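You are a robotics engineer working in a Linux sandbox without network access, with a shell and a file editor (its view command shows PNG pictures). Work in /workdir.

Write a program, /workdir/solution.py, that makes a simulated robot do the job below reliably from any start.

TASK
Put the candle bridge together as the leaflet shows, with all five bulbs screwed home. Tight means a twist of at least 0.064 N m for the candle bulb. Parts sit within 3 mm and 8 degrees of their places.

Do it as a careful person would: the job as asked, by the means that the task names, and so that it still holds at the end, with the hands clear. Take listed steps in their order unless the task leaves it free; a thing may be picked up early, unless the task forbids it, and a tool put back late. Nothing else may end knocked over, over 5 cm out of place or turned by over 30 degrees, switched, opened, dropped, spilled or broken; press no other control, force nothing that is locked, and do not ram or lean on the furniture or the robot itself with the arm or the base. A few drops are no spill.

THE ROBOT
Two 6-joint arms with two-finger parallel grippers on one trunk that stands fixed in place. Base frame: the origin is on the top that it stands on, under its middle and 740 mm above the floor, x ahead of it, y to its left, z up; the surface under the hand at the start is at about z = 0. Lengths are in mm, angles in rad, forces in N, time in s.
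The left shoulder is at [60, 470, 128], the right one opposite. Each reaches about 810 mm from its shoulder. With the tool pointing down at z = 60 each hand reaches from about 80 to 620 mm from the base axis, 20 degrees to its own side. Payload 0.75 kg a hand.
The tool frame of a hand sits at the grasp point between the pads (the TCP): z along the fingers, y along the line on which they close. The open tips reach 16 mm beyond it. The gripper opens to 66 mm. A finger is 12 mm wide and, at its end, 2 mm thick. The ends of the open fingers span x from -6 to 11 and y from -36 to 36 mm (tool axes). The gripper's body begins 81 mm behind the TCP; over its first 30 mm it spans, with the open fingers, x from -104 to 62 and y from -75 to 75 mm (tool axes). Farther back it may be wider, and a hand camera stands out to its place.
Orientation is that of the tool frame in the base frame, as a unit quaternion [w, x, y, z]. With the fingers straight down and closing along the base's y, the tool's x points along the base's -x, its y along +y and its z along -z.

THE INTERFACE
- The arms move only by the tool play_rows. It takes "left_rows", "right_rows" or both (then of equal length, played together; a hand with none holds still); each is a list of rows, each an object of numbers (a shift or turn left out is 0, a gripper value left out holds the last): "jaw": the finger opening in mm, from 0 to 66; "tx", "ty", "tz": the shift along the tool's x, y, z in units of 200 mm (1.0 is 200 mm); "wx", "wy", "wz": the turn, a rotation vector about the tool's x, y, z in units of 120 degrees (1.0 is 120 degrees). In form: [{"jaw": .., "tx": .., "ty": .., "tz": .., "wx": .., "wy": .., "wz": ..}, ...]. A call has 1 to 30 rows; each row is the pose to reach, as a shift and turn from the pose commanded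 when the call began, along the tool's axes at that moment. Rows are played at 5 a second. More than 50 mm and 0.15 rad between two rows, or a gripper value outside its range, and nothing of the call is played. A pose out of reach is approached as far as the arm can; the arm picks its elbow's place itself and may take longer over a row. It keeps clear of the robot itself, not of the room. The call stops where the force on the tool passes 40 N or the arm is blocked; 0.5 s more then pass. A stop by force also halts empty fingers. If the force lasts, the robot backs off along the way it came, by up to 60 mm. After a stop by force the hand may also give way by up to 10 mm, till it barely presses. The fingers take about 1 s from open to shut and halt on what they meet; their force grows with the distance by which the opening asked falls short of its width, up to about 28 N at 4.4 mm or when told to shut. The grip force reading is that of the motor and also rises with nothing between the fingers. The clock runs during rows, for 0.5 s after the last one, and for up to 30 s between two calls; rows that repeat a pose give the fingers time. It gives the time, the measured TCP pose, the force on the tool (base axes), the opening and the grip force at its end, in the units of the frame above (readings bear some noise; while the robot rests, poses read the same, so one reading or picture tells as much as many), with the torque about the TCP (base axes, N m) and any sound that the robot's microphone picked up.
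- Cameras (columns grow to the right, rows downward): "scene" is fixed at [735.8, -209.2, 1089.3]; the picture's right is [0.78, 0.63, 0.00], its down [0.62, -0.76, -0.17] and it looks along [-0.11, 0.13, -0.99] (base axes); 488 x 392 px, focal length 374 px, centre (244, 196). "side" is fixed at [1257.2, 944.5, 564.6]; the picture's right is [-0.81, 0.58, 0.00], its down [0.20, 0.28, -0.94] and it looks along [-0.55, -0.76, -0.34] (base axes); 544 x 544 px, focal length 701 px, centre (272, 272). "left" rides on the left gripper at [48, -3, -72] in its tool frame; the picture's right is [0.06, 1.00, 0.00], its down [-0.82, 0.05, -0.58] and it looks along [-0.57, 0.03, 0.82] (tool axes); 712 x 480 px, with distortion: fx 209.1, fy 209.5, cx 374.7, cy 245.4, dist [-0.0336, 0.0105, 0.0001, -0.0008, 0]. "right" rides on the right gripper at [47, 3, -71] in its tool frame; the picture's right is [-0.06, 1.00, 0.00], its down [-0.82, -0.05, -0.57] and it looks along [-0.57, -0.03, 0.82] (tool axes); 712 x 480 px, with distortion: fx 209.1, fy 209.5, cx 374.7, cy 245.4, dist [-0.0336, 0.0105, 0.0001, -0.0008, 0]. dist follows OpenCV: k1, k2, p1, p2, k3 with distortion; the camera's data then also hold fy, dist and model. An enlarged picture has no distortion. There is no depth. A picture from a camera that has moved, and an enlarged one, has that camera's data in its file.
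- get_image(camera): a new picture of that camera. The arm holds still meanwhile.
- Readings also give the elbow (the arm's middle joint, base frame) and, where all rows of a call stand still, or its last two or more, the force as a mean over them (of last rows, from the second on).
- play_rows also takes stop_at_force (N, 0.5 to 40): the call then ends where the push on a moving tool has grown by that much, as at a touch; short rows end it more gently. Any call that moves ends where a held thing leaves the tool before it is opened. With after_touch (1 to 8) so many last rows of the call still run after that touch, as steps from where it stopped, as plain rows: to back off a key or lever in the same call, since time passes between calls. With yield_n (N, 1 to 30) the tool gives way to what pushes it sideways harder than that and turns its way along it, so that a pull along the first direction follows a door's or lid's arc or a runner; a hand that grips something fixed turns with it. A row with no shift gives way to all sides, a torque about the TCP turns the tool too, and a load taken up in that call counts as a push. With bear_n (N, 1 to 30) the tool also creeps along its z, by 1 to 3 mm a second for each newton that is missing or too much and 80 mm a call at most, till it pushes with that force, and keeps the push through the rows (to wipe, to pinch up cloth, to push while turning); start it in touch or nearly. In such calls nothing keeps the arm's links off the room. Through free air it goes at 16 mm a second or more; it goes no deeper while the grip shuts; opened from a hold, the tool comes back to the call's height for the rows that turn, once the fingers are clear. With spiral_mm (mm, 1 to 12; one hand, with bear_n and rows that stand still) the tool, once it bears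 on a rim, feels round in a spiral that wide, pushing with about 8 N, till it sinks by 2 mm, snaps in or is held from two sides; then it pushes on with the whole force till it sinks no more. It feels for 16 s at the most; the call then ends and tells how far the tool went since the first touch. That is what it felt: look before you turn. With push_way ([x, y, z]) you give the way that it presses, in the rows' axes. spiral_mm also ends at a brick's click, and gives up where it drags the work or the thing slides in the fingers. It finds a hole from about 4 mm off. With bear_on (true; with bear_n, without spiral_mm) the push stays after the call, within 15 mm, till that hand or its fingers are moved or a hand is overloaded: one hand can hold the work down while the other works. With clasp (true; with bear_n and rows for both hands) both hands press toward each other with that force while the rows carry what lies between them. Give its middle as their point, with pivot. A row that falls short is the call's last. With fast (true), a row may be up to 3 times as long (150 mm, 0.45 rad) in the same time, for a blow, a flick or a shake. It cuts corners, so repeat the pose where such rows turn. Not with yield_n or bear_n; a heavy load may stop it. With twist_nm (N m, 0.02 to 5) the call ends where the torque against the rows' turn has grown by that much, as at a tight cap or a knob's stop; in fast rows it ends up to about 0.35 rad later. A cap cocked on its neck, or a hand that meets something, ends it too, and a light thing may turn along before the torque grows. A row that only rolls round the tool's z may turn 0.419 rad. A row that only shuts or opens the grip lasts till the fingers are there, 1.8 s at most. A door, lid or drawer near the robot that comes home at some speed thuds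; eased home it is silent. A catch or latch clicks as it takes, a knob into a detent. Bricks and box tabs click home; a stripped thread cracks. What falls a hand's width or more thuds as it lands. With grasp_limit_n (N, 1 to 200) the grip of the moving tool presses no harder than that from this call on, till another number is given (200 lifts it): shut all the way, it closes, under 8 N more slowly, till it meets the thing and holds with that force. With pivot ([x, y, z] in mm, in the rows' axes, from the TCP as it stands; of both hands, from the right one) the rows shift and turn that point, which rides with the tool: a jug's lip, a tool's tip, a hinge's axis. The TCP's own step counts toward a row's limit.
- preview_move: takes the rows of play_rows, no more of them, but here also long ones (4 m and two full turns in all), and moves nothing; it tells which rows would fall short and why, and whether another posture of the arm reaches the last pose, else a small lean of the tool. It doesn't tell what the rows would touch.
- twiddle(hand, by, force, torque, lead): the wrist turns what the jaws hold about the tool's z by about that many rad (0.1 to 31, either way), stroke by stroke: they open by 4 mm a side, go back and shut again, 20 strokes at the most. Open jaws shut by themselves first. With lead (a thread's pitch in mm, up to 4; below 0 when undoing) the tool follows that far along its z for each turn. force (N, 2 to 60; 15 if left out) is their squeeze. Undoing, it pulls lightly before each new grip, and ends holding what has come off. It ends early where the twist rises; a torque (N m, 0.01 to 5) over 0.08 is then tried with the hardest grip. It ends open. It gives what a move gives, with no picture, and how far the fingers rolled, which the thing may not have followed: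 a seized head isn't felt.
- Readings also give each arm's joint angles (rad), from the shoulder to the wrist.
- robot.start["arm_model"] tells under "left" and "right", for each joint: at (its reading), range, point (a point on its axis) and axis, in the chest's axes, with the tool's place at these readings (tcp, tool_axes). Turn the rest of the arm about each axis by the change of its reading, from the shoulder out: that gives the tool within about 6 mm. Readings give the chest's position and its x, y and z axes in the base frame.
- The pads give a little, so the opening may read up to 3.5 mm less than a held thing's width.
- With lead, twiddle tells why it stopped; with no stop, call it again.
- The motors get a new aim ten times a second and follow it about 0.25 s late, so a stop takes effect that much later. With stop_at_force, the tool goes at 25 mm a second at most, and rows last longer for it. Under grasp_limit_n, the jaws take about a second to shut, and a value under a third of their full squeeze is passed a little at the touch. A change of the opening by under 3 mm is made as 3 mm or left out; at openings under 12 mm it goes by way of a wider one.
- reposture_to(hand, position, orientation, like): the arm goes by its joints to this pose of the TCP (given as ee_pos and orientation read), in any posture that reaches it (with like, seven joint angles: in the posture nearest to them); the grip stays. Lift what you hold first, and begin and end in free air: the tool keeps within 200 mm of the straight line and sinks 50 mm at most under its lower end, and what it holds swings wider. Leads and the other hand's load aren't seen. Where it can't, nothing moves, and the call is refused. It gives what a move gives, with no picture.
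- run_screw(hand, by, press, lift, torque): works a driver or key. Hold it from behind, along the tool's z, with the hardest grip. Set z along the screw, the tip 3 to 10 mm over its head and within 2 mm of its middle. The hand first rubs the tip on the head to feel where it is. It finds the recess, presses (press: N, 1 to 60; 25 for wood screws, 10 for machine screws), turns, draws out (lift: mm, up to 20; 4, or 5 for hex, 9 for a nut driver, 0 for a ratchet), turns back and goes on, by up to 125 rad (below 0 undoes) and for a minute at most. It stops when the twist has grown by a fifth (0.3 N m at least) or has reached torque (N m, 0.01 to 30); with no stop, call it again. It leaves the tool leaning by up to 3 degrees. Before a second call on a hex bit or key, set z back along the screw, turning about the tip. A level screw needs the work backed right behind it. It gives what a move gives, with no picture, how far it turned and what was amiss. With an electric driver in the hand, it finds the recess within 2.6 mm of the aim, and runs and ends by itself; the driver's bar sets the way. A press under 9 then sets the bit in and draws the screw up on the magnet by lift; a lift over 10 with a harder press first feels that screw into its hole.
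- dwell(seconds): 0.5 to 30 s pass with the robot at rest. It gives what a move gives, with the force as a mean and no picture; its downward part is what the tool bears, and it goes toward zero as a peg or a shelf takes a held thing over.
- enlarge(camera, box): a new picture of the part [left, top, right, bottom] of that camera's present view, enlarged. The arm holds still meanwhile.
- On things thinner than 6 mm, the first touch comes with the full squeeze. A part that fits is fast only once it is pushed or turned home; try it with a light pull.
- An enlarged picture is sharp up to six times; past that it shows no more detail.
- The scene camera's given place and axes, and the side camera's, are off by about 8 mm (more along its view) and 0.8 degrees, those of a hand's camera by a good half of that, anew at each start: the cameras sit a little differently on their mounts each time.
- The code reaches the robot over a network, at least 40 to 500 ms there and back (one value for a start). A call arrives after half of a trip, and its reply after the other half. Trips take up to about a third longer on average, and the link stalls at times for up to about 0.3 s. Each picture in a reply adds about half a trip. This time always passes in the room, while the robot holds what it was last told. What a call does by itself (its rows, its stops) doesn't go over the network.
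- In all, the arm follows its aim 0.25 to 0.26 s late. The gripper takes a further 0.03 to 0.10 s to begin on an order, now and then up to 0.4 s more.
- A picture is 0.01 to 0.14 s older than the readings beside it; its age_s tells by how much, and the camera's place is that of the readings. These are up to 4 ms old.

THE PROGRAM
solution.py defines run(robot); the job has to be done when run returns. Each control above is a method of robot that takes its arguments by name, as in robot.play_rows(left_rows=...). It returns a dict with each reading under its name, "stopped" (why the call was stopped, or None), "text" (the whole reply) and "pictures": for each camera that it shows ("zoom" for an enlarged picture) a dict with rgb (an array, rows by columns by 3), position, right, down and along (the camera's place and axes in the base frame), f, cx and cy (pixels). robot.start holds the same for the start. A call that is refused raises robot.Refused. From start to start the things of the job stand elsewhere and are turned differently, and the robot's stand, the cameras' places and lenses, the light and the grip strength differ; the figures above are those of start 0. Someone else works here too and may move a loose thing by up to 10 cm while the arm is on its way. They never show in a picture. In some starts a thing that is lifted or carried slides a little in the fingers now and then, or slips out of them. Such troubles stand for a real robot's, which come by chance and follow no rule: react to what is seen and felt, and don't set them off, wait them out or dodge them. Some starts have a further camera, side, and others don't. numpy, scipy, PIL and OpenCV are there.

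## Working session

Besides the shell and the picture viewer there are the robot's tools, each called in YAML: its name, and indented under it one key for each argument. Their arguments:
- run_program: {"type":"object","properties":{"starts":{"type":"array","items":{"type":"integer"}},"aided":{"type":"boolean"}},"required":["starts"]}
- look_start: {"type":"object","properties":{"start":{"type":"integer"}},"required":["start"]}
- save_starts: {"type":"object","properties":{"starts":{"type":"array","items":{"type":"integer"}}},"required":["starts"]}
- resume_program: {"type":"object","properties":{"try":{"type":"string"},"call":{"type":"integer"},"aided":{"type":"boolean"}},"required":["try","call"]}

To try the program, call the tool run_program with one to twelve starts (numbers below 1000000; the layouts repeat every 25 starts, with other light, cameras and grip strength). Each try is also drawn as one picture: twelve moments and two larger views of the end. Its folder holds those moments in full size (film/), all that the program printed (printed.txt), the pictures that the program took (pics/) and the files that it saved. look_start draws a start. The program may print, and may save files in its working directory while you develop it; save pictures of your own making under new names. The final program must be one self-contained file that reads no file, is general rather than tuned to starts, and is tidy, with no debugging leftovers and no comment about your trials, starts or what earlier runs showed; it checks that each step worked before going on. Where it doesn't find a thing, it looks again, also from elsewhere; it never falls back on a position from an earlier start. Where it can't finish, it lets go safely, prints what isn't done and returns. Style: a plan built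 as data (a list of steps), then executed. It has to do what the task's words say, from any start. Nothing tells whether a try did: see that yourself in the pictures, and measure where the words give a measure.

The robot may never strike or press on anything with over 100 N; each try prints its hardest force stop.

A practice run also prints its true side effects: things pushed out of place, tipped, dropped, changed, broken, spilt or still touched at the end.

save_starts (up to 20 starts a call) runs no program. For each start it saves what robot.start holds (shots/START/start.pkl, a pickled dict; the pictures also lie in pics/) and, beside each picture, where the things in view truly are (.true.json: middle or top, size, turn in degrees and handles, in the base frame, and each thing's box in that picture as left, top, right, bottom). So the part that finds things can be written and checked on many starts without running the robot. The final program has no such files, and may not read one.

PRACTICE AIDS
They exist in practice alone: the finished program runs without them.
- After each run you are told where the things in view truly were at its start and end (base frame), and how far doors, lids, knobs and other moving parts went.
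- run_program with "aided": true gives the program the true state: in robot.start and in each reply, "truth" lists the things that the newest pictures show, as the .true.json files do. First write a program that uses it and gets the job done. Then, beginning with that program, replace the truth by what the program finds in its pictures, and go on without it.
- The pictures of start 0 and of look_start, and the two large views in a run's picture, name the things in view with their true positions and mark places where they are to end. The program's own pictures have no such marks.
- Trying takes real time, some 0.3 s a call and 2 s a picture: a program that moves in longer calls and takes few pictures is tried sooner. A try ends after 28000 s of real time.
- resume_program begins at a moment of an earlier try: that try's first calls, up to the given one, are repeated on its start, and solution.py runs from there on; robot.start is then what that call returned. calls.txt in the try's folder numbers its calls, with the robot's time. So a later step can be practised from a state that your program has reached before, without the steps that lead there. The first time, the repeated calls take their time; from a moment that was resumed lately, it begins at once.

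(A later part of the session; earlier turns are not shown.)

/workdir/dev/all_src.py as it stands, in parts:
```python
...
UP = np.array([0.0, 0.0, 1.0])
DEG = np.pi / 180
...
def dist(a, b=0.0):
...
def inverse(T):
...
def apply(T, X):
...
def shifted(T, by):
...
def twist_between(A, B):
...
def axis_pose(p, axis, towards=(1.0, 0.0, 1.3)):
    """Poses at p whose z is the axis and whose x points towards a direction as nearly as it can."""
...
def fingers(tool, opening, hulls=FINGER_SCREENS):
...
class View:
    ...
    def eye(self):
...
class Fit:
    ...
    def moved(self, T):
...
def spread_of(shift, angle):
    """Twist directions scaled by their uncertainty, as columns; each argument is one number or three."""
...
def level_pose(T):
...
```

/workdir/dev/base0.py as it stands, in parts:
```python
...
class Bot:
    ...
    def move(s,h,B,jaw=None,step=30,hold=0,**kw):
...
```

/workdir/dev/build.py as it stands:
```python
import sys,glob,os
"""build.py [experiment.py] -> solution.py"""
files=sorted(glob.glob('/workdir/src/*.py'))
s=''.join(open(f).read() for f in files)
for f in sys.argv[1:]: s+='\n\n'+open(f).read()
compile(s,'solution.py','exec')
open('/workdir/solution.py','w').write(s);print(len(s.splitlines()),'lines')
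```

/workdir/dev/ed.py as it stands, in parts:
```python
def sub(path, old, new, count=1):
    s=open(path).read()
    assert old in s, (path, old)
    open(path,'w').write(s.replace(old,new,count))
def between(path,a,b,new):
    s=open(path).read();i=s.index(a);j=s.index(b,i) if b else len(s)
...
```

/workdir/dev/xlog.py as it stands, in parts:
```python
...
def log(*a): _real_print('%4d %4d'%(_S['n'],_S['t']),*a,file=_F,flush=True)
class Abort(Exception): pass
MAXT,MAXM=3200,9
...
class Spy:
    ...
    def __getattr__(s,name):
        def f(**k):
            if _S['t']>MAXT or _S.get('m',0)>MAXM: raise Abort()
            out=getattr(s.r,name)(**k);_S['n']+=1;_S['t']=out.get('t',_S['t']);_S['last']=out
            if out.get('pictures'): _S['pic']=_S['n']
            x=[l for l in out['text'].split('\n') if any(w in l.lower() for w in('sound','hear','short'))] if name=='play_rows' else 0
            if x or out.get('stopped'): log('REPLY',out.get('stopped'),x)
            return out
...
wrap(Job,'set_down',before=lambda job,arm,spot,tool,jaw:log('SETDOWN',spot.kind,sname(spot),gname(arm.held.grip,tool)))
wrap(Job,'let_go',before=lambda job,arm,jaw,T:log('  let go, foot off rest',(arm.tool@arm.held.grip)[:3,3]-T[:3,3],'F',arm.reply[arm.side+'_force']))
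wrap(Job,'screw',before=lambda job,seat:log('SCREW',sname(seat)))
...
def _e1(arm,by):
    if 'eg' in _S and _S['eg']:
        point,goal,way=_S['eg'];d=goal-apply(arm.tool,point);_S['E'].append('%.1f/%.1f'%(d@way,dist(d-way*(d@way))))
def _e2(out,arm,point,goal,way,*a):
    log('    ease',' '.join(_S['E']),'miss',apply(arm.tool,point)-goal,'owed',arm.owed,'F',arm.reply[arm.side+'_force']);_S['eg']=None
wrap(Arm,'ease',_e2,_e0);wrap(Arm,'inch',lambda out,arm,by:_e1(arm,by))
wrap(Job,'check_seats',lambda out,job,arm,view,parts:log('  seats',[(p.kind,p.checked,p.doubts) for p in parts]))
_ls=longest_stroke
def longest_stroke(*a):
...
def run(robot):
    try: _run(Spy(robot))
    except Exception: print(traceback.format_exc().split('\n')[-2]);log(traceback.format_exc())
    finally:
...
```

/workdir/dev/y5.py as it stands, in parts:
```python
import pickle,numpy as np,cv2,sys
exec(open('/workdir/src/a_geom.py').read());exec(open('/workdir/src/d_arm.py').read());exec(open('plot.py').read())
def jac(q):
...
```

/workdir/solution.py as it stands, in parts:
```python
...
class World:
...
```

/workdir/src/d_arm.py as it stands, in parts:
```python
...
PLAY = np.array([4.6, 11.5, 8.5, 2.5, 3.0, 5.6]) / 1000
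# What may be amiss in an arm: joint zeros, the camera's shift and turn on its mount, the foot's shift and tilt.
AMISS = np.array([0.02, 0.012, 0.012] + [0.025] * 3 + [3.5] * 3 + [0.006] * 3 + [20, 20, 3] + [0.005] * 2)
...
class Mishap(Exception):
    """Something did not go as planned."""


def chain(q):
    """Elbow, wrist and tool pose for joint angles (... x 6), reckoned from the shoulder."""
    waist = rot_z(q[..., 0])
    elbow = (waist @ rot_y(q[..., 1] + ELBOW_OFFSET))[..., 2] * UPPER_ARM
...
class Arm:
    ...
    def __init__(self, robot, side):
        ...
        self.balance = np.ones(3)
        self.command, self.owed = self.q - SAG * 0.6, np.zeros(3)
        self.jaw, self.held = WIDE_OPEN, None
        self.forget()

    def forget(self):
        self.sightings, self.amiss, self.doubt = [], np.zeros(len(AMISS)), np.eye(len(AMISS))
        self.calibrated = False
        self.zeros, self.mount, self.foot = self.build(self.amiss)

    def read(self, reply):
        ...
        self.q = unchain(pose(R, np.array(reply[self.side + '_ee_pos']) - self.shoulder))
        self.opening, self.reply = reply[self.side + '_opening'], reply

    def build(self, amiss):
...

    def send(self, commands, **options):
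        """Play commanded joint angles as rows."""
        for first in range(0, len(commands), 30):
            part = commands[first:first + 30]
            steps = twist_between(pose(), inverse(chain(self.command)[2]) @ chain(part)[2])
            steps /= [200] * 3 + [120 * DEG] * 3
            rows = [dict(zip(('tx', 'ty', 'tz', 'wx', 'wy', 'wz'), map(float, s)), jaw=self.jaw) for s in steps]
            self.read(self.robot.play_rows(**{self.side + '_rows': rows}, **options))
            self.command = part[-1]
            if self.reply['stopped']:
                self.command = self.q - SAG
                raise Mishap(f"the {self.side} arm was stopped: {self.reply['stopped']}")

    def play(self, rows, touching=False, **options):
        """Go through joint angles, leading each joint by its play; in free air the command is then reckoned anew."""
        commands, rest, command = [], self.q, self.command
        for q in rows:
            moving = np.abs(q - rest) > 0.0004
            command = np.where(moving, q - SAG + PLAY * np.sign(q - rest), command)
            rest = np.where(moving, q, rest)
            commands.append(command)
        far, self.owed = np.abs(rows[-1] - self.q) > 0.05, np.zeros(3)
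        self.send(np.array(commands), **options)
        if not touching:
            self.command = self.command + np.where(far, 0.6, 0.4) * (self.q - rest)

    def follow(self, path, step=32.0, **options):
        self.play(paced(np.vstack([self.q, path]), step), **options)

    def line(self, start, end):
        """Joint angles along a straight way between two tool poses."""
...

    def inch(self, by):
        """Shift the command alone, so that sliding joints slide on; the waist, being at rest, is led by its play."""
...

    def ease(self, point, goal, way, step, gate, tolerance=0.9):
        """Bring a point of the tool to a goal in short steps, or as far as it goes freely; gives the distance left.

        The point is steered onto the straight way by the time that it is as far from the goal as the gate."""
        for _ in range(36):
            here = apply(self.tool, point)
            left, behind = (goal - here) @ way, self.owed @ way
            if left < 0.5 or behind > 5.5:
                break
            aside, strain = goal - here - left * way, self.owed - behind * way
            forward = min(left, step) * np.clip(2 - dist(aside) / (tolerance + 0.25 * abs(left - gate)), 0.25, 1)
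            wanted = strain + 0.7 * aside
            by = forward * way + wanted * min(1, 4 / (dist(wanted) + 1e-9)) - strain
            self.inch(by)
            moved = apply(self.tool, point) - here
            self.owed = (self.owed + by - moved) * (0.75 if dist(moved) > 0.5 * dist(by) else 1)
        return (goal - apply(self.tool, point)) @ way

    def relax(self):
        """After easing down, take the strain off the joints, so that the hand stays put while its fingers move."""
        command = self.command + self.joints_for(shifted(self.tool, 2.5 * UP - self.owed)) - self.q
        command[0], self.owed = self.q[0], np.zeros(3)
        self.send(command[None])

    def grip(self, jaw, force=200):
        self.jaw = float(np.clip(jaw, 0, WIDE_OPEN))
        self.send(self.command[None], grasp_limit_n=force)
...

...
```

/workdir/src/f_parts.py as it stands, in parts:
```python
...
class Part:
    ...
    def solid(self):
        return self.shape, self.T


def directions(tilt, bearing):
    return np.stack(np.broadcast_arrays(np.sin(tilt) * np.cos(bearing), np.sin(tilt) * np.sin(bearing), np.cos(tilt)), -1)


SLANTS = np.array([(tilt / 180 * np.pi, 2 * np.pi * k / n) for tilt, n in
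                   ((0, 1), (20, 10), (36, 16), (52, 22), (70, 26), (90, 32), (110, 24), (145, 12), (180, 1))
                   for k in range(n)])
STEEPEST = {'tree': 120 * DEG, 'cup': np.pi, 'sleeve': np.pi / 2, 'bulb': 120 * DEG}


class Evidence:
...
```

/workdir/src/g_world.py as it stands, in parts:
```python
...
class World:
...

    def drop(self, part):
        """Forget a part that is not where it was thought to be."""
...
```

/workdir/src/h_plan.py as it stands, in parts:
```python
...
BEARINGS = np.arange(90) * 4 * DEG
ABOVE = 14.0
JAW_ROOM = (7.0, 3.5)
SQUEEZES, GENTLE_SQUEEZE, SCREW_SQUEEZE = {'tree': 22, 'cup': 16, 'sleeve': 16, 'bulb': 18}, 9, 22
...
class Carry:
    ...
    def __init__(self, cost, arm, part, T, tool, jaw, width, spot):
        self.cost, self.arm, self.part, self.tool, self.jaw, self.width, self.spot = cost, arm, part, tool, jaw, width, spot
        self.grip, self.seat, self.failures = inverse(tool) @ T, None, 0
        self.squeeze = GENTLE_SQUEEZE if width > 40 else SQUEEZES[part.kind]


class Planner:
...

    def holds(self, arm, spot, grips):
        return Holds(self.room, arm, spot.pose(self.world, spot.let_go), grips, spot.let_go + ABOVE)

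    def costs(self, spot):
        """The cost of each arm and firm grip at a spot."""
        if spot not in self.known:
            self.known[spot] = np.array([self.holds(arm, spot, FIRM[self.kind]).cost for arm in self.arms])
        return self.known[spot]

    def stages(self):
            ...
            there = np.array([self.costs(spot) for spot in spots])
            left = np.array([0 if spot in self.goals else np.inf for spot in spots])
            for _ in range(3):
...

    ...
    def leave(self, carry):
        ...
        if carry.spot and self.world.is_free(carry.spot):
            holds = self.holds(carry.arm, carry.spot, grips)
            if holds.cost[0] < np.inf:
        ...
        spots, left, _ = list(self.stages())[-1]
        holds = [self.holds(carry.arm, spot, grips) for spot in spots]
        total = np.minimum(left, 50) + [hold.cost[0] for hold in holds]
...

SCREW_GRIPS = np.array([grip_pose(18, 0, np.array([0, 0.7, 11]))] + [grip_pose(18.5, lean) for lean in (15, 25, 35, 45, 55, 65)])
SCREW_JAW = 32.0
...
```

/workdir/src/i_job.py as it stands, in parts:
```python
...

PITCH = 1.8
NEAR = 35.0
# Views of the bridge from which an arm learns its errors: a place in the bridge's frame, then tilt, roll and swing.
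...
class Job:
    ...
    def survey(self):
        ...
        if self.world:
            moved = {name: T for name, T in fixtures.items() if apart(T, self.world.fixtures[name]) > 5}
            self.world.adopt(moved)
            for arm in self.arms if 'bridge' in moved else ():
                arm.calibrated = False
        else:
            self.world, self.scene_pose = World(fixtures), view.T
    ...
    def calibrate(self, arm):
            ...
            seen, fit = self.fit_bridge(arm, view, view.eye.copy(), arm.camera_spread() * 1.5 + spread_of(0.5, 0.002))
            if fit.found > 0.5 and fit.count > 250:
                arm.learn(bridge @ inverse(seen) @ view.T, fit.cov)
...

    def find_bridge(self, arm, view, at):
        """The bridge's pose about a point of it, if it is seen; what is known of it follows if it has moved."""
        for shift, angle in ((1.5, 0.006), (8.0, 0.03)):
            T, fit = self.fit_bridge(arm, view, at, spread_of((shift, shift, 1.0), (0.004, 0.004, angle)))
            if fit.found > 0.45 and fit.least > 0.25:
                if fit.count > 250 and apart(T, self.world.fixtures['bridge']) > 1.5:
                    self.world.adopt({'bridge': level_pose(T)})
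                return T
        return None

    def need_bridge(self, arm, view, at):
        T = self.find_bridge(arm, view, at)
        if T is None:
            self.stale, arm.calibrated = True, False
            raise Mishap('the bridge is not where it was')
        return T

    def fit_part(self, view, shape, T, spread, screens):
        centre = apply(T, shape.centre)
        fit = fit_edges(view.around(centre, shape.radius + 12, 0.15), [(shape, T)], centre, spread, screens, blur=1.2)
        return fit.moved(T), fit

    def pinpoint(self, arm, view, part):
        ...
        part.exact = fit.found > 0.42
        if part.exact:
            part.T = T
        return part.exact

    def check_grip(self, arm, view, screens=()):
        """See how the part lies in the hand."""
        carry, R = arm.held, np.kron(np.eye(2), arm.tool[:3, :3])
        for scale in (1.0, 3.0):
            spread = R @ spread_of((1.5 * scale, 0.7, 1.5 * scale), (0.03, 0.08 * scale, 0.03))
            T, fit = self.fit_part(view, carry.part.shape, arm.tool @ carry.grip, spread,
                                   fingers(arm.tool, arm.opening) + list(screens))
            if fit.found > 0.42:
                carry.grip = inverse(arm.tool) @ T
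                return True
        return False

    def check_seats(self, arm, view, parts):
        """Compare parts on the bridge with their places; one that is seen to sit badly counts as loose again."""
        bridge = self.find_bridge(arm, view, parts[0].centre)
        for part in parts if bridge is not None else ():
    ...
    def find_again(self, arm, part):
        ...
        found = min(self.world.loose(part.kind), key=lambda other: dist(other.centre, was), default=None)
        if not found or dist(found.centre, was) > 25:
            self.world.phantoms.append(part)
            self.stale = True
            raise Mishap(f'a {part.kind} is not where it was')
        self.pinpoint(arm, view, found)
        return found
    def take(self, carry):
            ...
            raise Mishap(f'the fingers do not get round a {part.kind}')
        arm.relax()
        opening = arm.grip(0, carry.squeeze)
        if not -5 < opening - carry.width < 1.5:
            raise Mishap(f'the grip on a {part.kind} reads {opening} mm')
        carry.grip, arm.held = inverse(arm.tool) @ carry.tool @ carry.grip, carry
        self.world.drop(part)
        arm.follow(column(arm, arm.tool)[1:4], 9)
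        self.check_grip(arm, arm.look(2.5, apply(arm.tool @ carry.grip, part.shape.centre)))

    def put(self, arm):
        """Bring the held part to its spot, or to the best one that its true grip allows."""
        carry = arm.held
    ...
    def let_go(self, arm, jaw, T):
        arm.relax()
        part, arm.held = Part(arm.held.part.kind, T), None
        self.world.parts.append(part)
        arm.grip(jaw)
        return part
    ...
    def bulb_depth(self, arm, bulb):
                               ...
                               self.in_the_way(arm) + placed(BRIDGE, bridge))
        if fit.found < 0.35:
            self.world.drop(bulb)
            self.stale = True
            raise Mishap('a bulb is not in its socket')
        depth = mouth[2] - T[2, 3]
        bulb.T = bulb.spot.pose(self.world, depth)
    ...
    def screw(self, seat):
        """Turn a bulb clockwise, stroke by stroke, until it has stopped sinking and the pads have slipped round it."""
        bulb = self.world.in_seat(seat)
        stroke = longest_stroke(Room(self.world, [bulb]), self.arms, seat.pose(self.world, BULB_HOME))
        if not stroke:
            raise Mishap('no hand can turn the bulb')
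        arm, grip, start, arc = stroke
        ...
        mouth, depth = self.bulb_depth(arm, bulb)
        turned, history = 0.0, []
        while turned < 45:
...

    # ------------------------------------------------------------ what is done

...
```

```bash
cd /workdir/dev; python3 show.py 024_start1 324 326 328 330 s=0.6 c=2; sed -n '325,330p' ../runs/024_start1/calls.txt | cut -c1-200; grep -iE "side effect|moved|someone|pushed" ../runs/024_start1/*.txt | cut -c1-300 | head
```

```text
325 528.9 s play_rows
326 529.1 s enlarge
327 530.9 s play_rows
328 531.1 s enlarge
329 534.7 s play_rows
330 534.9 s enlarge
```

View /workdir/m.png

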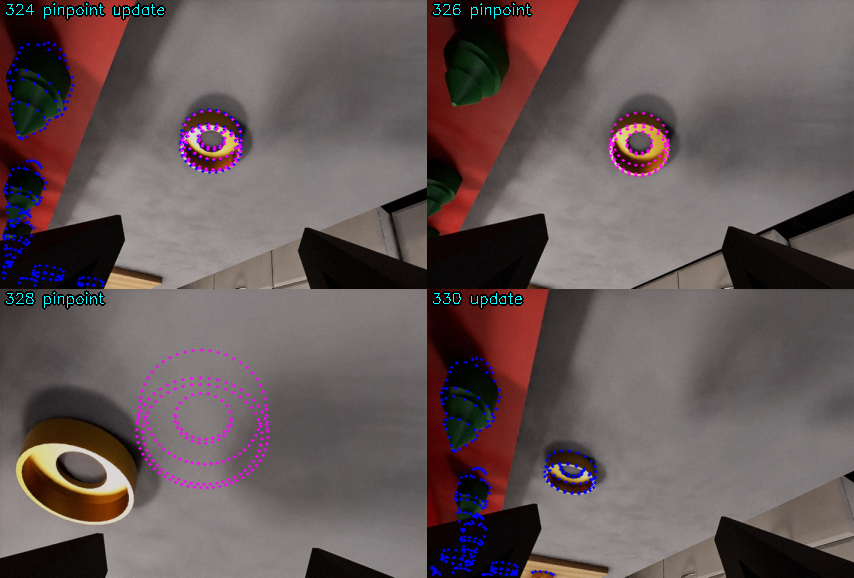

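```bash
cd /workdir; cat runs/024_start*/log.txt | grep -E "^ *[0-9]+ +[0-9]+ +bridge n" | sed 's/  */ /g' | awk '{n=substr($4,2);f=substr($5,2);l=substr($6,2); if (f+0<0.55 || l+0<0.3 || n+0<120) print}' | cut -c1-90 | head -50; cat runs/024_start*/log.txt | grep -cE "^ *[0-9]+ +[0-9]+ +bridge n"; grep -E "INSERT (bulb|tree|sleeve)|TAKE.*bulb" runs/024_start3/log.txt | sed 's/  */ /g' | cut -c1-120
```

```text
 387 682 bridge n103 f0.75 l0.62 [ 0.2 0.3 -0.1] [-0.1 0. 0.1]
 403 702 bridge n105 f0.76 l0.66 [0.1 0.3 0.1] [-0.1 0. -0. ]
 417 720 bridge n111 f0.77 l0.68 [-0. -0.3 0.2] [-0.1 -0. -0.1]
 441 750 bridge n112 f0.79 l0.71 [ 0.2 -0.1 0.2] [-0.1 -0. 0.1]
 454 773 bridge n96 f0.75 l0.64 [0.2 0.4 0. ] [-0. 0. 0.]
 469 793 bridge n114 f0.79 l0.70 [-0.2 -0. 0. ] [-0. -0. 0.]
 481 808 bridge n103 f0.76 l0.64 [0.1 0.2 0.2] [-0. 0. -0.]
 493 823 bridge n110 f0.79 l0.71 [-0.1 -0.1 0.3] [ 0. -0. 0.]
 502 835 bridge n116 f0.80 l0.72 [-0.4 -0.1 0.1] [-0. -0.1 -0. ]
 516 852 bridge n106 f0.75 l0.64 [0.2 0.2 0.1] [-0.2 0. 0.1]
 533 880 bridge n93 f0.74 l0.64 [ 0.3 0.3 -0.1] [-0. 0. -0.1]
 542 891 bridge n109 f0.77 l0.67 [-0.3 0.2 0.3] [-0. 0. -0.1]
 557 910 bridge n110 f0.77 l0.69 [-0. -0. 0.5] [-0. -0. 0.]
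 573 930 bridge n113 f0.77 l0.68 [ 0. -0.1 0.3] [-0. -0. 0.]
 582 941 bridge n119 f0.80 l0.70 [ 0.1 -0.1 0.1] [-0. 0. -0.1]
 596 959 bridge n118 f0.79 l0.71 [-0.3 -0.1 -0.1] [ 0. 0.1 -0.1]
 637 1032 bridge n101 f0.78 l0.72 [ 0.5 0.5 -0. ] [-0. 0. 0.1]
 649 1047 bridge n93 f0.75 l0.68 [ 0. -0. 0.2] [ 0.1 -0.1 0. ]
 660 1061 bridge n90 f0.76 l0.69 [0.1 0.1 0. ] [-0. -0.1 -0. ]
 669 1072 bridge n89 f0.77 l0.70 [ 0.3 -0.1 0.1] [ 0. -0.1 0. ]
 681 1088 bridge n88 f0.76 l0.71 [0.2 0.3 0.1] [ 0.1 -0.1 0. ]
 698 1111 bridge n119 f0.80 l0.73 [ 0.1 0.3 -0.1] [-0.2 0.1 -0.1]
 717 1141 bridge n100 f0.77 l0.71 [0. 0.2 0.2] [-0.1 -0. 0. ]
 733 1161 bridge n99 f0.78 l0.73 [0.1 0.4 0.1] [-0. -0. 0.1]
 761 1197 bridge n119 f0.79 l0.73 [0. 0.4 0. ] [-0.1 -0. -0.3]
 781 1222 bridge n109 f0.79 l0.71 [-0.1 0.2 -0. ] [ 0. -0. 0.]
 796 1241 bridge n119 f0.81 l0.75 [-0.1 0.2 0.3] [-0. 0. -0.2]
 813 1269 bridge n103 f0.79 l0.72 [ 0.1 0.2 -0.1] [-0. 0. 0.1]
 855 1321 bridge n115 f0.81 l0.74 [0.3 0.1 0. ] [0. 0. 0.1]
 865 1334 bridge n112 f0.81 l0.75 [ 0.2 0.2 -0.1] [ 0. 0.1 -0.1]
1419 2181 bridge n98 f0.75 l0.64 [-0.2 0.1 -0.9] [-0.1 -0. -0. ]
1421 2184 bridge n86 f0.77 l0.60 [-0.6 0.6 -0.1] [0. 0.1 0. ]
1444 2213 bridge n82 f0.76 l0.59 [-0.4 0.8 0.2] [ 0.4 -0. -0.1]
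1464 2258 bridge n78 f0.63 l0.45 [-1. 1.1 0.3] [-0.1 -0. -0.2]
1466 2263 bridge n43 f0.71 l0.64 [-0.7 0.2 -0.3] [ 0.1 0. -0.1]
1478 2278 bridge n29 f0.57 l0.40 [-0.8 -0.3 -0.6] [ 0.1 -0.1 0.1]
 664 1004 bridge n110 f0.74 l0.47 [-0.5 -0.3 -0.3] [-0. -0.1 0. ]
 679 1021 bridge n194 f0.66 l0.10 [-1. -0.4 0.2] [-0. -0.1 0.1]
 679 1021 bridge n194 f0.66 l0.10 [-1. -0.4 0.2] [-0. -0.1 0.1]
 698 1044 bridge n318 f0.65 l0.09 [-13.7 9.2 -15.4] [ 1. -6.6 -2.3]
 700 1048 bridge n785 f0.53 l0.26 [ 2.7 -5.8 -0.3] [-0.1 -0.7 -1. ]
 702 1052 bridge n397 f0.53 l0.30 [ 1.7 -6.7 -2.3] [ 0.7 0.6 -0.5]
 705 1063 bridge n621 f0.55 l0.28 [13.4 -5.3 -2. ] [0.7 1.2 0.4]
 707 1069 bridge n684 f0.54 l0.26 [ 3.9 -7.8 -1. ] [ 0.3 0.1 -2.4]
 711 1082 bridge n549 f0.68 l0.17 [ 20. -10.7 0.8] [ 3.3 1.9 -0.1]
 804 1251 bridge n145 f0.55 l0.25 [ 4. 1.7 -1.1] [0.5 1.1 0.1]
 806 1255 bridge n141 f0.55 l0.29 [ 0.3 -0.9 1.5] [ 0.2 -0.5 -0.7]
 818 1268 bridge n116 f0.52 l0.20 [3.2 0.1 0.6] [ 0.3 0.2 -0.2]
 818 1268 bridge n124 f0.56 l0.12 [11. 1.6 -2. ] [0.4 1.1 0.5]
 839 1298 bridge n767 f0.52 l0.25 [ 1.4 -6.8 3. ] [ 0.5 -0.9 -1.2]
320
 63 130 INSERT tree bridge[ 31 -42] h24/55 jaw32 q [-0.6 1. 0.8 -1. 1.2 1.7]
 97 173 INSERT tree bridge[31 42] h19/45 jaw32 q [-0.6 0.9 1. -0.8 1.3 1.8]
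 133 218 INSERT tree bridge[-20 0] h20/24 jaw32 q [-0.9 0.5 1.1 0. 1.1 0. ]
 173 274 INSERT tree bridge[ 31 -125] h17/36 jaw32 q [ 0.5 0.7 1.2 0.6 1.2 -1.7]
 206 322 INSERT tree bridge[ 31 125] h20/-1 jaw32 q [-0.7 0.6 1.2 0. 1.3 -0.8]
 567 826 INSERT sleeve bridge[-20 165] h44/44 jaw35 q [-0.5 0. 2.1 -0.9 0.6 1.4]
 606 881 INSERT sleeve bridge[-20 82] h47/46 jaw35 q [ 1. 0.6 1.1 -0. 0.6 -0.1]
 655 941 INSERT sleeve bridge[-20 0] h47/35 jaw35 q [ 0.9 0.4 1.2 0. 0.9 -0.1]
 691 984 INSERT sleeve bridge[-20 -82] h29/-78 jaw35 q [0.5 0.8 1.3 1.3 1.5 1.1]
 749 1051 INSERT sleeve bridge[ -20 -165] h47/0 jaw35 q [ 0.7 0.5 1.2 -0.1 1.4 0. ]
 774 1080 TAKE left bulb [312.3 254.5 28. ] tilt0 h17/55 jaw32 > bridge[ -20 -165] 2.9 cpu67
 789 1106 INSERT bulb bridge[ -20 -165] h19/54 jaw32 q [-1. 0.8 0.9 -0.1 0.5 0.1]
 887 1323 TAKE left bulb [580.5 356.8 37.7] tilt0 h23/45 jaw32 > bridge[-20 -82] 2.8 cpu72
 903 1353 INSERT bulb bridge[-20 -82] h23/44 jaw32 q [-1. 0.6 1.1 -0. 0.7 0.1]
1019 1579 TAKE right bulb [365. -50.6 28. ] tilt0 h17/24 jaw32 > bridge[-20 -82] 2.1 cpu82
1039 1602 TAKE left bulb [516.5 355.9 37.7] tilt0 h23/35 jaw32 > bridge[-20 -82] 2.8 cpu86
1053 1628 INSERT bulb bridge[-20 -82] h22/34 jaw32 q [-1. 0.7 0.9 0.1 1. -0. ]
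1090 1689 INSERT bulb bridge[-20 -82] h22/43 jaw32 q [-1. 0.6 1.2 0. 0.7 -0. ]
```

```bash
cd /workdir; rm -rf src_v2; cp -r src src_v2; cat > /tmp/e1.py <<'EOF'
exec(open('/workdir/dev/ed.py').read())
D='/workdir/src/d_arm.py';I='/workdir/src/i_job.py';H='/workdir/src/h_plan.py';G='/workdir/src/g_world.py';J='/workdir/src/j_run.py'
sub(D,"""# What may be amiss in an arm""","""# The big joints stick and slip, so small sideways corrections fall mostly to the wrist.
STEERING = np.array([0.2, 0.4, 0.15, 1.0, 1.0, 0.3])
# What may be amiss in an arm""")
sub(D,"self.command, self.owed = self.q - SAG * 0.6, np.zeros(3)\n        self.jaw, self.held = WIDE_OPEN, None",
"self.command, self.jaw, self.held = self.q - SAG * 0.6, WIDE_OPEN, None")
sub(D,"self.calibrated = False\n","self.calibrated, self.misses = False, 0\n")
sub(D,"""        self.opening, self.reply = reply[self.side + '_opening'], reply
""","""        self.opening, self.force = reply[self.side + '_opening'], np.array(reply[self.side + '_force'])
""")
between(D,"    def send(","    def follow(",'''    def send(self, commands, **options):
        """Play commanded joint angles as rows."""
        gap = twist_between(chain(self.command)[2], chain(commands[0])[2])
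        rows_for_gap = int(max(dist(gap[:3]) / 45, dist(gap[3:]) / 0.14)) + 1
        commands = np.vstack([np.linspace(self.command, commands[0], rows_for_gap + 1)[1:], commands[1:]])
        for first in range(0, len(commands), 30):
            part = commands[first:first + 30]
            steps = twist_between(pose(), inverse(chain(self.command)[2]) @ chain(part)[2])
            steps /= [200] * 3 + [120 * DEG] * 3
            rows = [dict(zip(('tx', 'ty', 'tz', 'wx', 'wy', 'wz'), map(float, s)), jaw=self.jaw) for s in steps]
            reply = self.robot.play_rows(**{self.side + '_rows': rows}, **options)
            self.read(reply)
            self.command = self.q - SAG if reply['stopped'] else part[-1]
            if reply['stopped']:
                raise Stopped(f"the {self.side} arm was stopped: {reply['stopped']}")

    def play(self, rows, touching=False, **options):
        """Go through joint angles, leading each joint by its play; in free air the command is then reckoned anew."""
        commands, rest, command = [], self.q, self.command
        for q in rows:
            moving = np.abs(q - rest) > 0.0004
            command = np.where(moving, q - SAG + PLAY * np.sign(q - rest), command)
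            rest = np.where(moving, q, rest)
            commands.append(command)
        far = np.abs(rows[-1] - self.q) > 0.05
        self.send(np.array(commands), **options)
        if not touching:
            self.command = self.command + np.where(far, 0.6, 0.4) * (self.q - rest)

''')
sub(D,'''    """Something did not go as planned."""
''','''    """Something did not go as planned."""


class Stopped(Mishap):
    """The robot ended a move early."""
''')
between(D,"    def inch(","    def grip(",'''    def ease(self, point, goal, way, step, gate, tolerance=0.9):
        """Bring a point of the tool to a goal in short steps, or as far as it goes freely; gives the distance left.

        The point is steered onto the straight way by the time that it is as far from the goal as the gate.
        At the end the strain is taken off the joints, so that the hand stays put while its fingers move."""
        ahead = self.joints_for(shifted(self.tool, goal - apply(self.tool, point))) - self.q
        sense, owed = np.sign(ahead) * (np.abs(ahead) > 0.004), np.zeros(6)
        command = self.command + sense * np.maximum(0.8 * PLAY - sense * (self.command - self.q + SAG), 0)
        for _ in range(36):
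            q, here = self.q, apply(self.tool, point)
            J = np.array([apply(T, point) - here for T in self.tool_at(q + 1e-4 * np.eye(6))]).T / 1e-4
            left, behind = (goal - here) @ way, way @ J @ owed
            if left < 0.5 or behind > (5 if self.force @ way < -5 else 14):
                break
            aside, strain = goal - here - left * way, J @ owed - behind * way
            forward = min(left, step) * np.clip(2 - dist(aside) / (tolerance + 0.25 * abs(left - gate)), 0.25, 1)
            wanted = strain + 0.7 * aside
            sideways = STEERING * (np.linalg.pinv(J * STEERING) @ (wanted * min(1, 4 / (dist(wanted) + 1e-9)) - strain))
            change = self.joints_for(shifted(self.tool, forward * way)) - q + sideways
            command = command + change
            self.send(np.linspace(self.command, command, 3)[1:])
            owed = (owed + change - (self.q - q)) * (0.6 if (apply(self.tool, point) - here) @ way > forward / 2 else 1)
        self.send((command - owed - 0.6 * PLAY * sense)[None])
        return (goal - apply(self.tool, point)) @ way

''')
# job
sub(I,"        arm.relax()\n        opening","        opening")
sub(I,"        arm.relax()\n        part, arm.held","        part, arm.held")
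sub(I,"""            moved = {name: T for name, T in fixtures.items() if apart(T, self.world.fixtures[name]) > 5}
            self.world.adopt(moved)
            for arm in self.arms if 'bridge' in moved else ():
                arm.calibrated = False
""","""            self.world.adopt({name: T for name, T in fixtures.items() if apart(T, self.world.fixtures[name]) > 5})
""")
sub(I,"if fit.found > 0.5 and fit.count > 250:","if fit.found > 0.55 and fit.least > 0.33 and fit.count > 250:")
between(I,"    def find_bridge(","    def fit_part(",'''    def find_bridge(self, arm, view, at):
        """The bridge's pose about a point of it, if it is seen; what is known of it follows if it has moved."""
        known = self.world.fixtures['bridge']
        for shift, angle in ((1.5, 0.006), (8.0, 0.03)):
            T, fit = self.fit_bridge(arm, view, at, spread_of((shift, shift, 1.0), (0.004, 0.004, angle)))
            if fit.found > 0.55 and fit.least > 0.33:
                if fit.count > 250 and apart(T, known) > 1.5:
                    self.world.adopt({'bridge': level_pose(T)})
                return T
            if fit.found > 0.6 and dist(fit.twist[:3]) < 2:
                return T
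        return None

    def need_bridge(self, arm, view, at):
        T = self.find_bridge(arm, view, at)
        arm.misses = arm.misses + 1 if T is None else 0
        if T is None:
            self.stale, arm.calibrated = arm.misses > 1, arm.misses < 6 or bool(arm.held)
            raise Mishap('the bridge is not where it was')
        return T

''')
sub(I,"""        if part.exact:
            part.T = T
        return part.exact
""","""        if part.exact:
            part.T = T
            part.lift_onto(self.world.terrain, view.eye)
        return part.exact
""")
between(I,"    def check_grip(","    def check_seats(",'''    def check_grip(self, arm, view, screens=()):
        """See how the part lies in the hand: as it did when last steady, or else slid."""
        carry, R = arm.held, np.kron(np.eye(2), arm.tool[:3, :3])
        for scale in (1.0, 3.0):
            spread = R @ spread_of((1.5 * scale, 0.7, 1.5 * scale), (0.03, 0.08 * scale, 0.03))
            T, fit = self.fit_part(view, carry.part.shape, arm.tool @ carry.steady_grip, spread,
                                   fingers(arm.tool, arm.opening) + list(screens))
            if fit.found > (0.55 if scale == 1 else 0.42):
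                carry.grip = inverse(arm.tool) @ T
                if scale > 1 or dist(fit.twist[:3]) > 1.5 or dist(fit.twist[3:]) > 3 * DEG:
                    carry.steady_grip = carry.grip
                return True
        return False

''')
sub(I,"        carry.grip, arm.held = inverse(arm.tool) @ carry.tool @ carry.grip, carry\n",
"        carry.grip = carry.steady_grip = inverse(arm.tool) @ carry.tool @ carry.grip\n        arm.held = carry\n")
sub(I,"""apply(arm.tool @ carry.grip, part.shape.centre)))

    def put""","""apply(arm.tool @ carry.grip, part.shape.centre)))
        carry.steady_grip = carry.grip

    def put""")
sub(I,"""        if not found or dist(found.centre, was) > 25:
            self.world.phantoms.append(part)
            self.stale = True
""","""        if not found or dist(found.centre, was) > 25:
            if part.kind in self.world.short_of():
                self.world.phantoms.append(part)
                self.stale = True
""")
sub(I,"""        self.world.parts.append(part)
        arm.grip(jaw)""","""        self.world.add(part)
        arm.grip(jaw)""")
sub(G,"""    def drop(self, part):""","""    def add(self, part):
        self.parts.append(part)
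        self.phantoms = [other for other in self.phantoms if dist(other.centre, part.centre) > 30]

    def drop(self, part):""")
F='/workdir/src/f_parts.py'
sub(F,"""        return self.shape, self.T

""",'''        return self.shape, self.T

    def lift_onto(self, terrain, eye):
        """One picture tells depth poorly: a part that seems slightly sunk is drawn towards the eye until it rests."""
        centre, axis = self.centre, self.axis
        if self.kind in ('cup', 'sleeve') and abs(axis[2]) > np.cos(6 * DEG):
            axis = UP * np.sign(axis[2])
        sunk = STENCILS[self.kind].resting_height(terrain, terrain.least, centre[None], axis[None])[0] - centre[2]
        if 0 < sunk < 5:
            centre = centre + (eye - centre) * sunk / (eye[2] - centre[2])
        self.T = axis_pose(centre - axis * self.shape.centre[2], axis)

''')
# plan
sub(H,"""        self.grip, self.seat, self.failures = inverse(tool) @ T, None, 0
""","""        self.grip = self.steady_grip = inverse(tool) @ T
        self.seat, self.failures = None, 0
""")
sub(H,"""    def holds(self, arm, spot, grips):
        return Holds(self.room, arm, spot.pose(self.world, spot.let_go), grips, spot.let_go + ABOVE)
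""","""    def holds(self, arm, spot, grips, fall=0.0):
        depth = spot.let_go - (0 if spot.fixture else fall)
        return Holds(self.room, arm, spot.pose(self.world, depth), grips, spot.let_go + ABOVE)
""")
sub(H,"""            self.known[spot] = np.array([self.holds(arm, spot, FIRM[self.kind]).cost for arm in self.arms])
""","""            grips = FIRM[self.kind]
            edge_on = (self.kind == 'cup' and spot.fixture == 'bridge') & (grips.poses[:, 2, 2] > -np.cos(50 * DEG))
            self.known[spot] = np.array([self.holds(arm, spot, grips).cost + 6 * edge_on for arm in self.arms])
""")
sub(H,'"""The cost of each arm and firm grip at a spot."""','"""The cost of each arm and firm grip at a spot; a cup that is seen edge-on is hard to aim at its post."""')
sub(H,"left = np.array([0 if spot in self.goals else np.inf for spot in spots])","left = np.array([spot.risk * (not spot.fixture) if spot in self.goals else np.inf for spot in spots])")
sub(H,"holds = self.holds(carry.arm, carry.spot, grips)","holds = self.holds(carry.arm, carry.spot, grips, FALL)")
sub(H,"holds = [self.holds(carry.arm, spot, grips) for spot in spots]","holds = [self.holds(carry.arm, spot, grips, FALL) for spot in spots]")
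sub(H,"ABOVE = 14.0\n","ABOVE, FALL = 14.0, 6.0\n")
sub(H,"grip_pose(18, 0, np.array([0, 0.7, 11]))","grip_pose(18, 0, np.array([3, 0.7, 11]))")
# screwing
between(I,"        turned, history = 0.0, []","    # ------------------------------------------------------------ what is done",'''        turned, history, stalls = 0.0, [], 0
        while turned < 45 and len(history) < 40:
            arm.settle(tools(0.0, depth), (1.5, 1.5, 2), PAD, 2)
            mouth, depth = self.bulb_depth(arm, bulb)
            sinking = [(depth - was) / (turned - then) for then, was in history if turned - then > 2.8]
            if depth > BULB_HOME - 1.2 and (stalls > 2 or sinking and sinking[-1] < 0.35 * LEAD):
                bulb.tight = bulb.checked = True
                break
            history.append((turned, depth))
            turns = np.linspace(0, min(arc, max(BULB_HOME - depth, 0) / LEAD + 2.9), 60)
            depths = np.minimum(depth + turns * LEAD, max(depth, BULB_HOME))
            arm.settle(tools(0.0, depth), (0.7, 0.7, 1.2), grip[:3, 3], 4)
            k, stalled = self.stroke(arm, arm.joints_for(tools(turns, depths + 0.7)))
            turned, depth = turned + turns[k], depths[k]
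            stalls = stalls * (turns[k] < 1) + 1 if stalled else 0
            arm.follow(arm.joints_for(tools(turns[k::-1], np.full(k + 1, depth))))
        arm.follow(column(arm, arm.tool)[1:6], 14)
        if not bulb.tight:
            raise Mishap('the bulb does not go home')

    @staticmethod
    def stroke(arm, path):
        """Grip a bulb, turn it along a joint path and let go; gives the point reached and whether the twist rose."""
        if abs(arm.grip(0, SCREW_SQUEEZE) - 16.5) > 3:
            raise Mishap('the fingers missed the bulb')
        try:
            arm.play(paced(path), touching=True, twist_nm=TIGHT)
            stalled = False
        except Stopped:
            stalled = True
        arm.grip(SCREW_JAW)
        return int(np.abs(path - arm.q).sum(1).argmin()), stalled

''')
sub(I,"PITCH = 1.8\n","# A bulb sinks by LEAD for each radian that it is turned; TIGHT is the twist, in N m, that it is turned home with.\nLEAD, TIGHT = 1.8 / (2 * np.pi), 0.08\n")
sub(I,"""        if fit.found < 0.35:
            self.world.drop(bulb)
            self.stale = True
            raise Mishap('a bulb is not in its socket')
""","""        bulb.doubts = bulb.doubts + 1 if fit.found < 0.35 else 0
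        if bulb.doubts:
            bulb.checked = False
            raise Mishap('a bulb is not seen in its socket')
""")
sub(I,"""        bulb = self.world.in_seat(seat)
        stroke =""","""        bulb = self.world.in_seat(seat)
        if bulb.doubts and not bulb.checked:
            return self.inspect('bulb')
        stroke =""")
EOF
python3 /tmp/e1.py; grep -n "reply\b" src/*.py | grep -v "^src/d_arm"; sed -n '/def screw/,/while turned/p' src/i_job.py; W=130 dev/L 024_start3 998 1004
```

```text
    def screw(self, seat):
        """Turn a bulb clockwise, stroke by stroke, until it has stopped sinking and the pads have slipped round it."""
        bulb = self.world.in_seat(seat)
        if bulb.doubts and not bulb.checked:
            return self.inspect('bulb')
        stroke = longest_stroke(Room(self.world, [bulb]), self.arms, seat.pose(self.world, BULB_HOME))
        if not stroke:
            raise Mishap('no hand can turn the bulb')
        arm, grip, start, arc = stroke
        start += np.arctan2(self.world.fixtures['bridge'][1, 0], self.world.fixtures['bridge'][0, 0])

        def tools(turns, depths):
            return pose(rot_z(start - turns), mouth - np.multiply.outer(depths, UP)) @ inverse(grip)

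        mouth, arm.jaw = seat.pose(self.world, 0)[:3, 3], SCREW_JAW
        self.go(arm, raised(tools(0.0, 0.0), NEAR))
        mouth, depth = self.bulb_depth(arm, bulb)
        turned, history, stalls = 0.0, [], 0
        while turned < 45 and len(history) < 40:
 998 1553 grip 0 16.7 Tq [0.05, -0.08, 0.05] F [-7.3, -9.0, 0.7]
 999 1559 REPLY stopped in row 22 (right hand): the held thing left the tool; the commanded pose is now the measured one []
 999 1559 PRINT Trouble while trying to screw bulb 2 home: the right arm was stopped: stopped in row 22 (right hand): the held thi
 999 1559 before opening Tq [0.06, 0.02, -0.01] F [-5.0, -5.4, -3.5]
1000 1560 grip 10 10.2 Tq [0.11, -0.03, 0.09] F [-4.9, -5.6, -4.7]
1000 1560 SCREW bridge[-20 -82]
1000 1560 stroke right h19/15 from -236 arc 164
1003 1572 bridge n454 f0.82 l0.33 [ 0.2 -2. 0.3] [-0.1 1.5 -0.6]
1003 1572 bulb_depth bulb n62 f0.20 l0.13 [-0.2 -0.1 -1.1] 2.3
1003 1572 PRINT Trouble while trying to screw bulb 2 home: a bulb is not in its socket
```

```bash
cd /workdir/dev; cat > /tmp/e2.py <<'EOF'
exec(open('/workdir/dev/ed.py').read())
X='/workdir/dev/xlog.py'
s=open(X).read()
s=s.replace("arm.reply[","_S['rep'][").replace("_S['last']=out","_S['last']=out;name=='play_rows' and _S.update(rep=out)").replace("class Abort(Exception)","class Abort(BaseException)").replace("except Exception: print(traceback","except BaseException: print(traceback")
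s=s.replace("'owed',arm.owed,","").replace("wrap(Arm,'inch',lambda out,arm,by:_e1(arm,by))","wrap(Arm,'send',lambda out,arm,by,**k:_e1(arm,by))")
s=s.replace("_S['E'].append('%.1f/%.1f'%(d@way,dist(d-way*(d@way))))","_S['E'].append('%.1f/%.1f/%d'%(d@way,dist(d-way*(d@way)),-arm.force@way))")
s=s.replace("_ls=longest_stroke","""_st=Job.stroke
def _stroke(arm,path):
    k,stalled=_st(arm,path);T=arm.tool_at(path);tot=sum(dist(x[3:]) for x in twist_between(T[:-1],T[1:]))
    log('  turned %.2f of %.2f'%(tot*k/(len(path)-1),tot),stalled,'off',apply(arm.tool,PAD)-apply(T[k],PAD));return k,stalled
Job.stroke=staticmethod(_stroke)
_ls=longest_stroke""")
s=s.replace("if x or out.get('stopped'): log('REPLY',out.get('stopped'),x)","if x or out.get('stopped'): log('REPLY',str(out.get('stopped'))[:110],x)")
open(X,'w').write(s)
EOF
python3 /tmp/e2.py; cat > xb.py <<'EOF'
ORDER={'bulb':(0,1,2,3,4)};MAXT=1500
EOF
python3 build.py xlog.py xb.py; cd ..; python3 -c "import solution"; python3 -m pyflakes solution.py 2>/dev/null | head
```

```text
2449 lines
```

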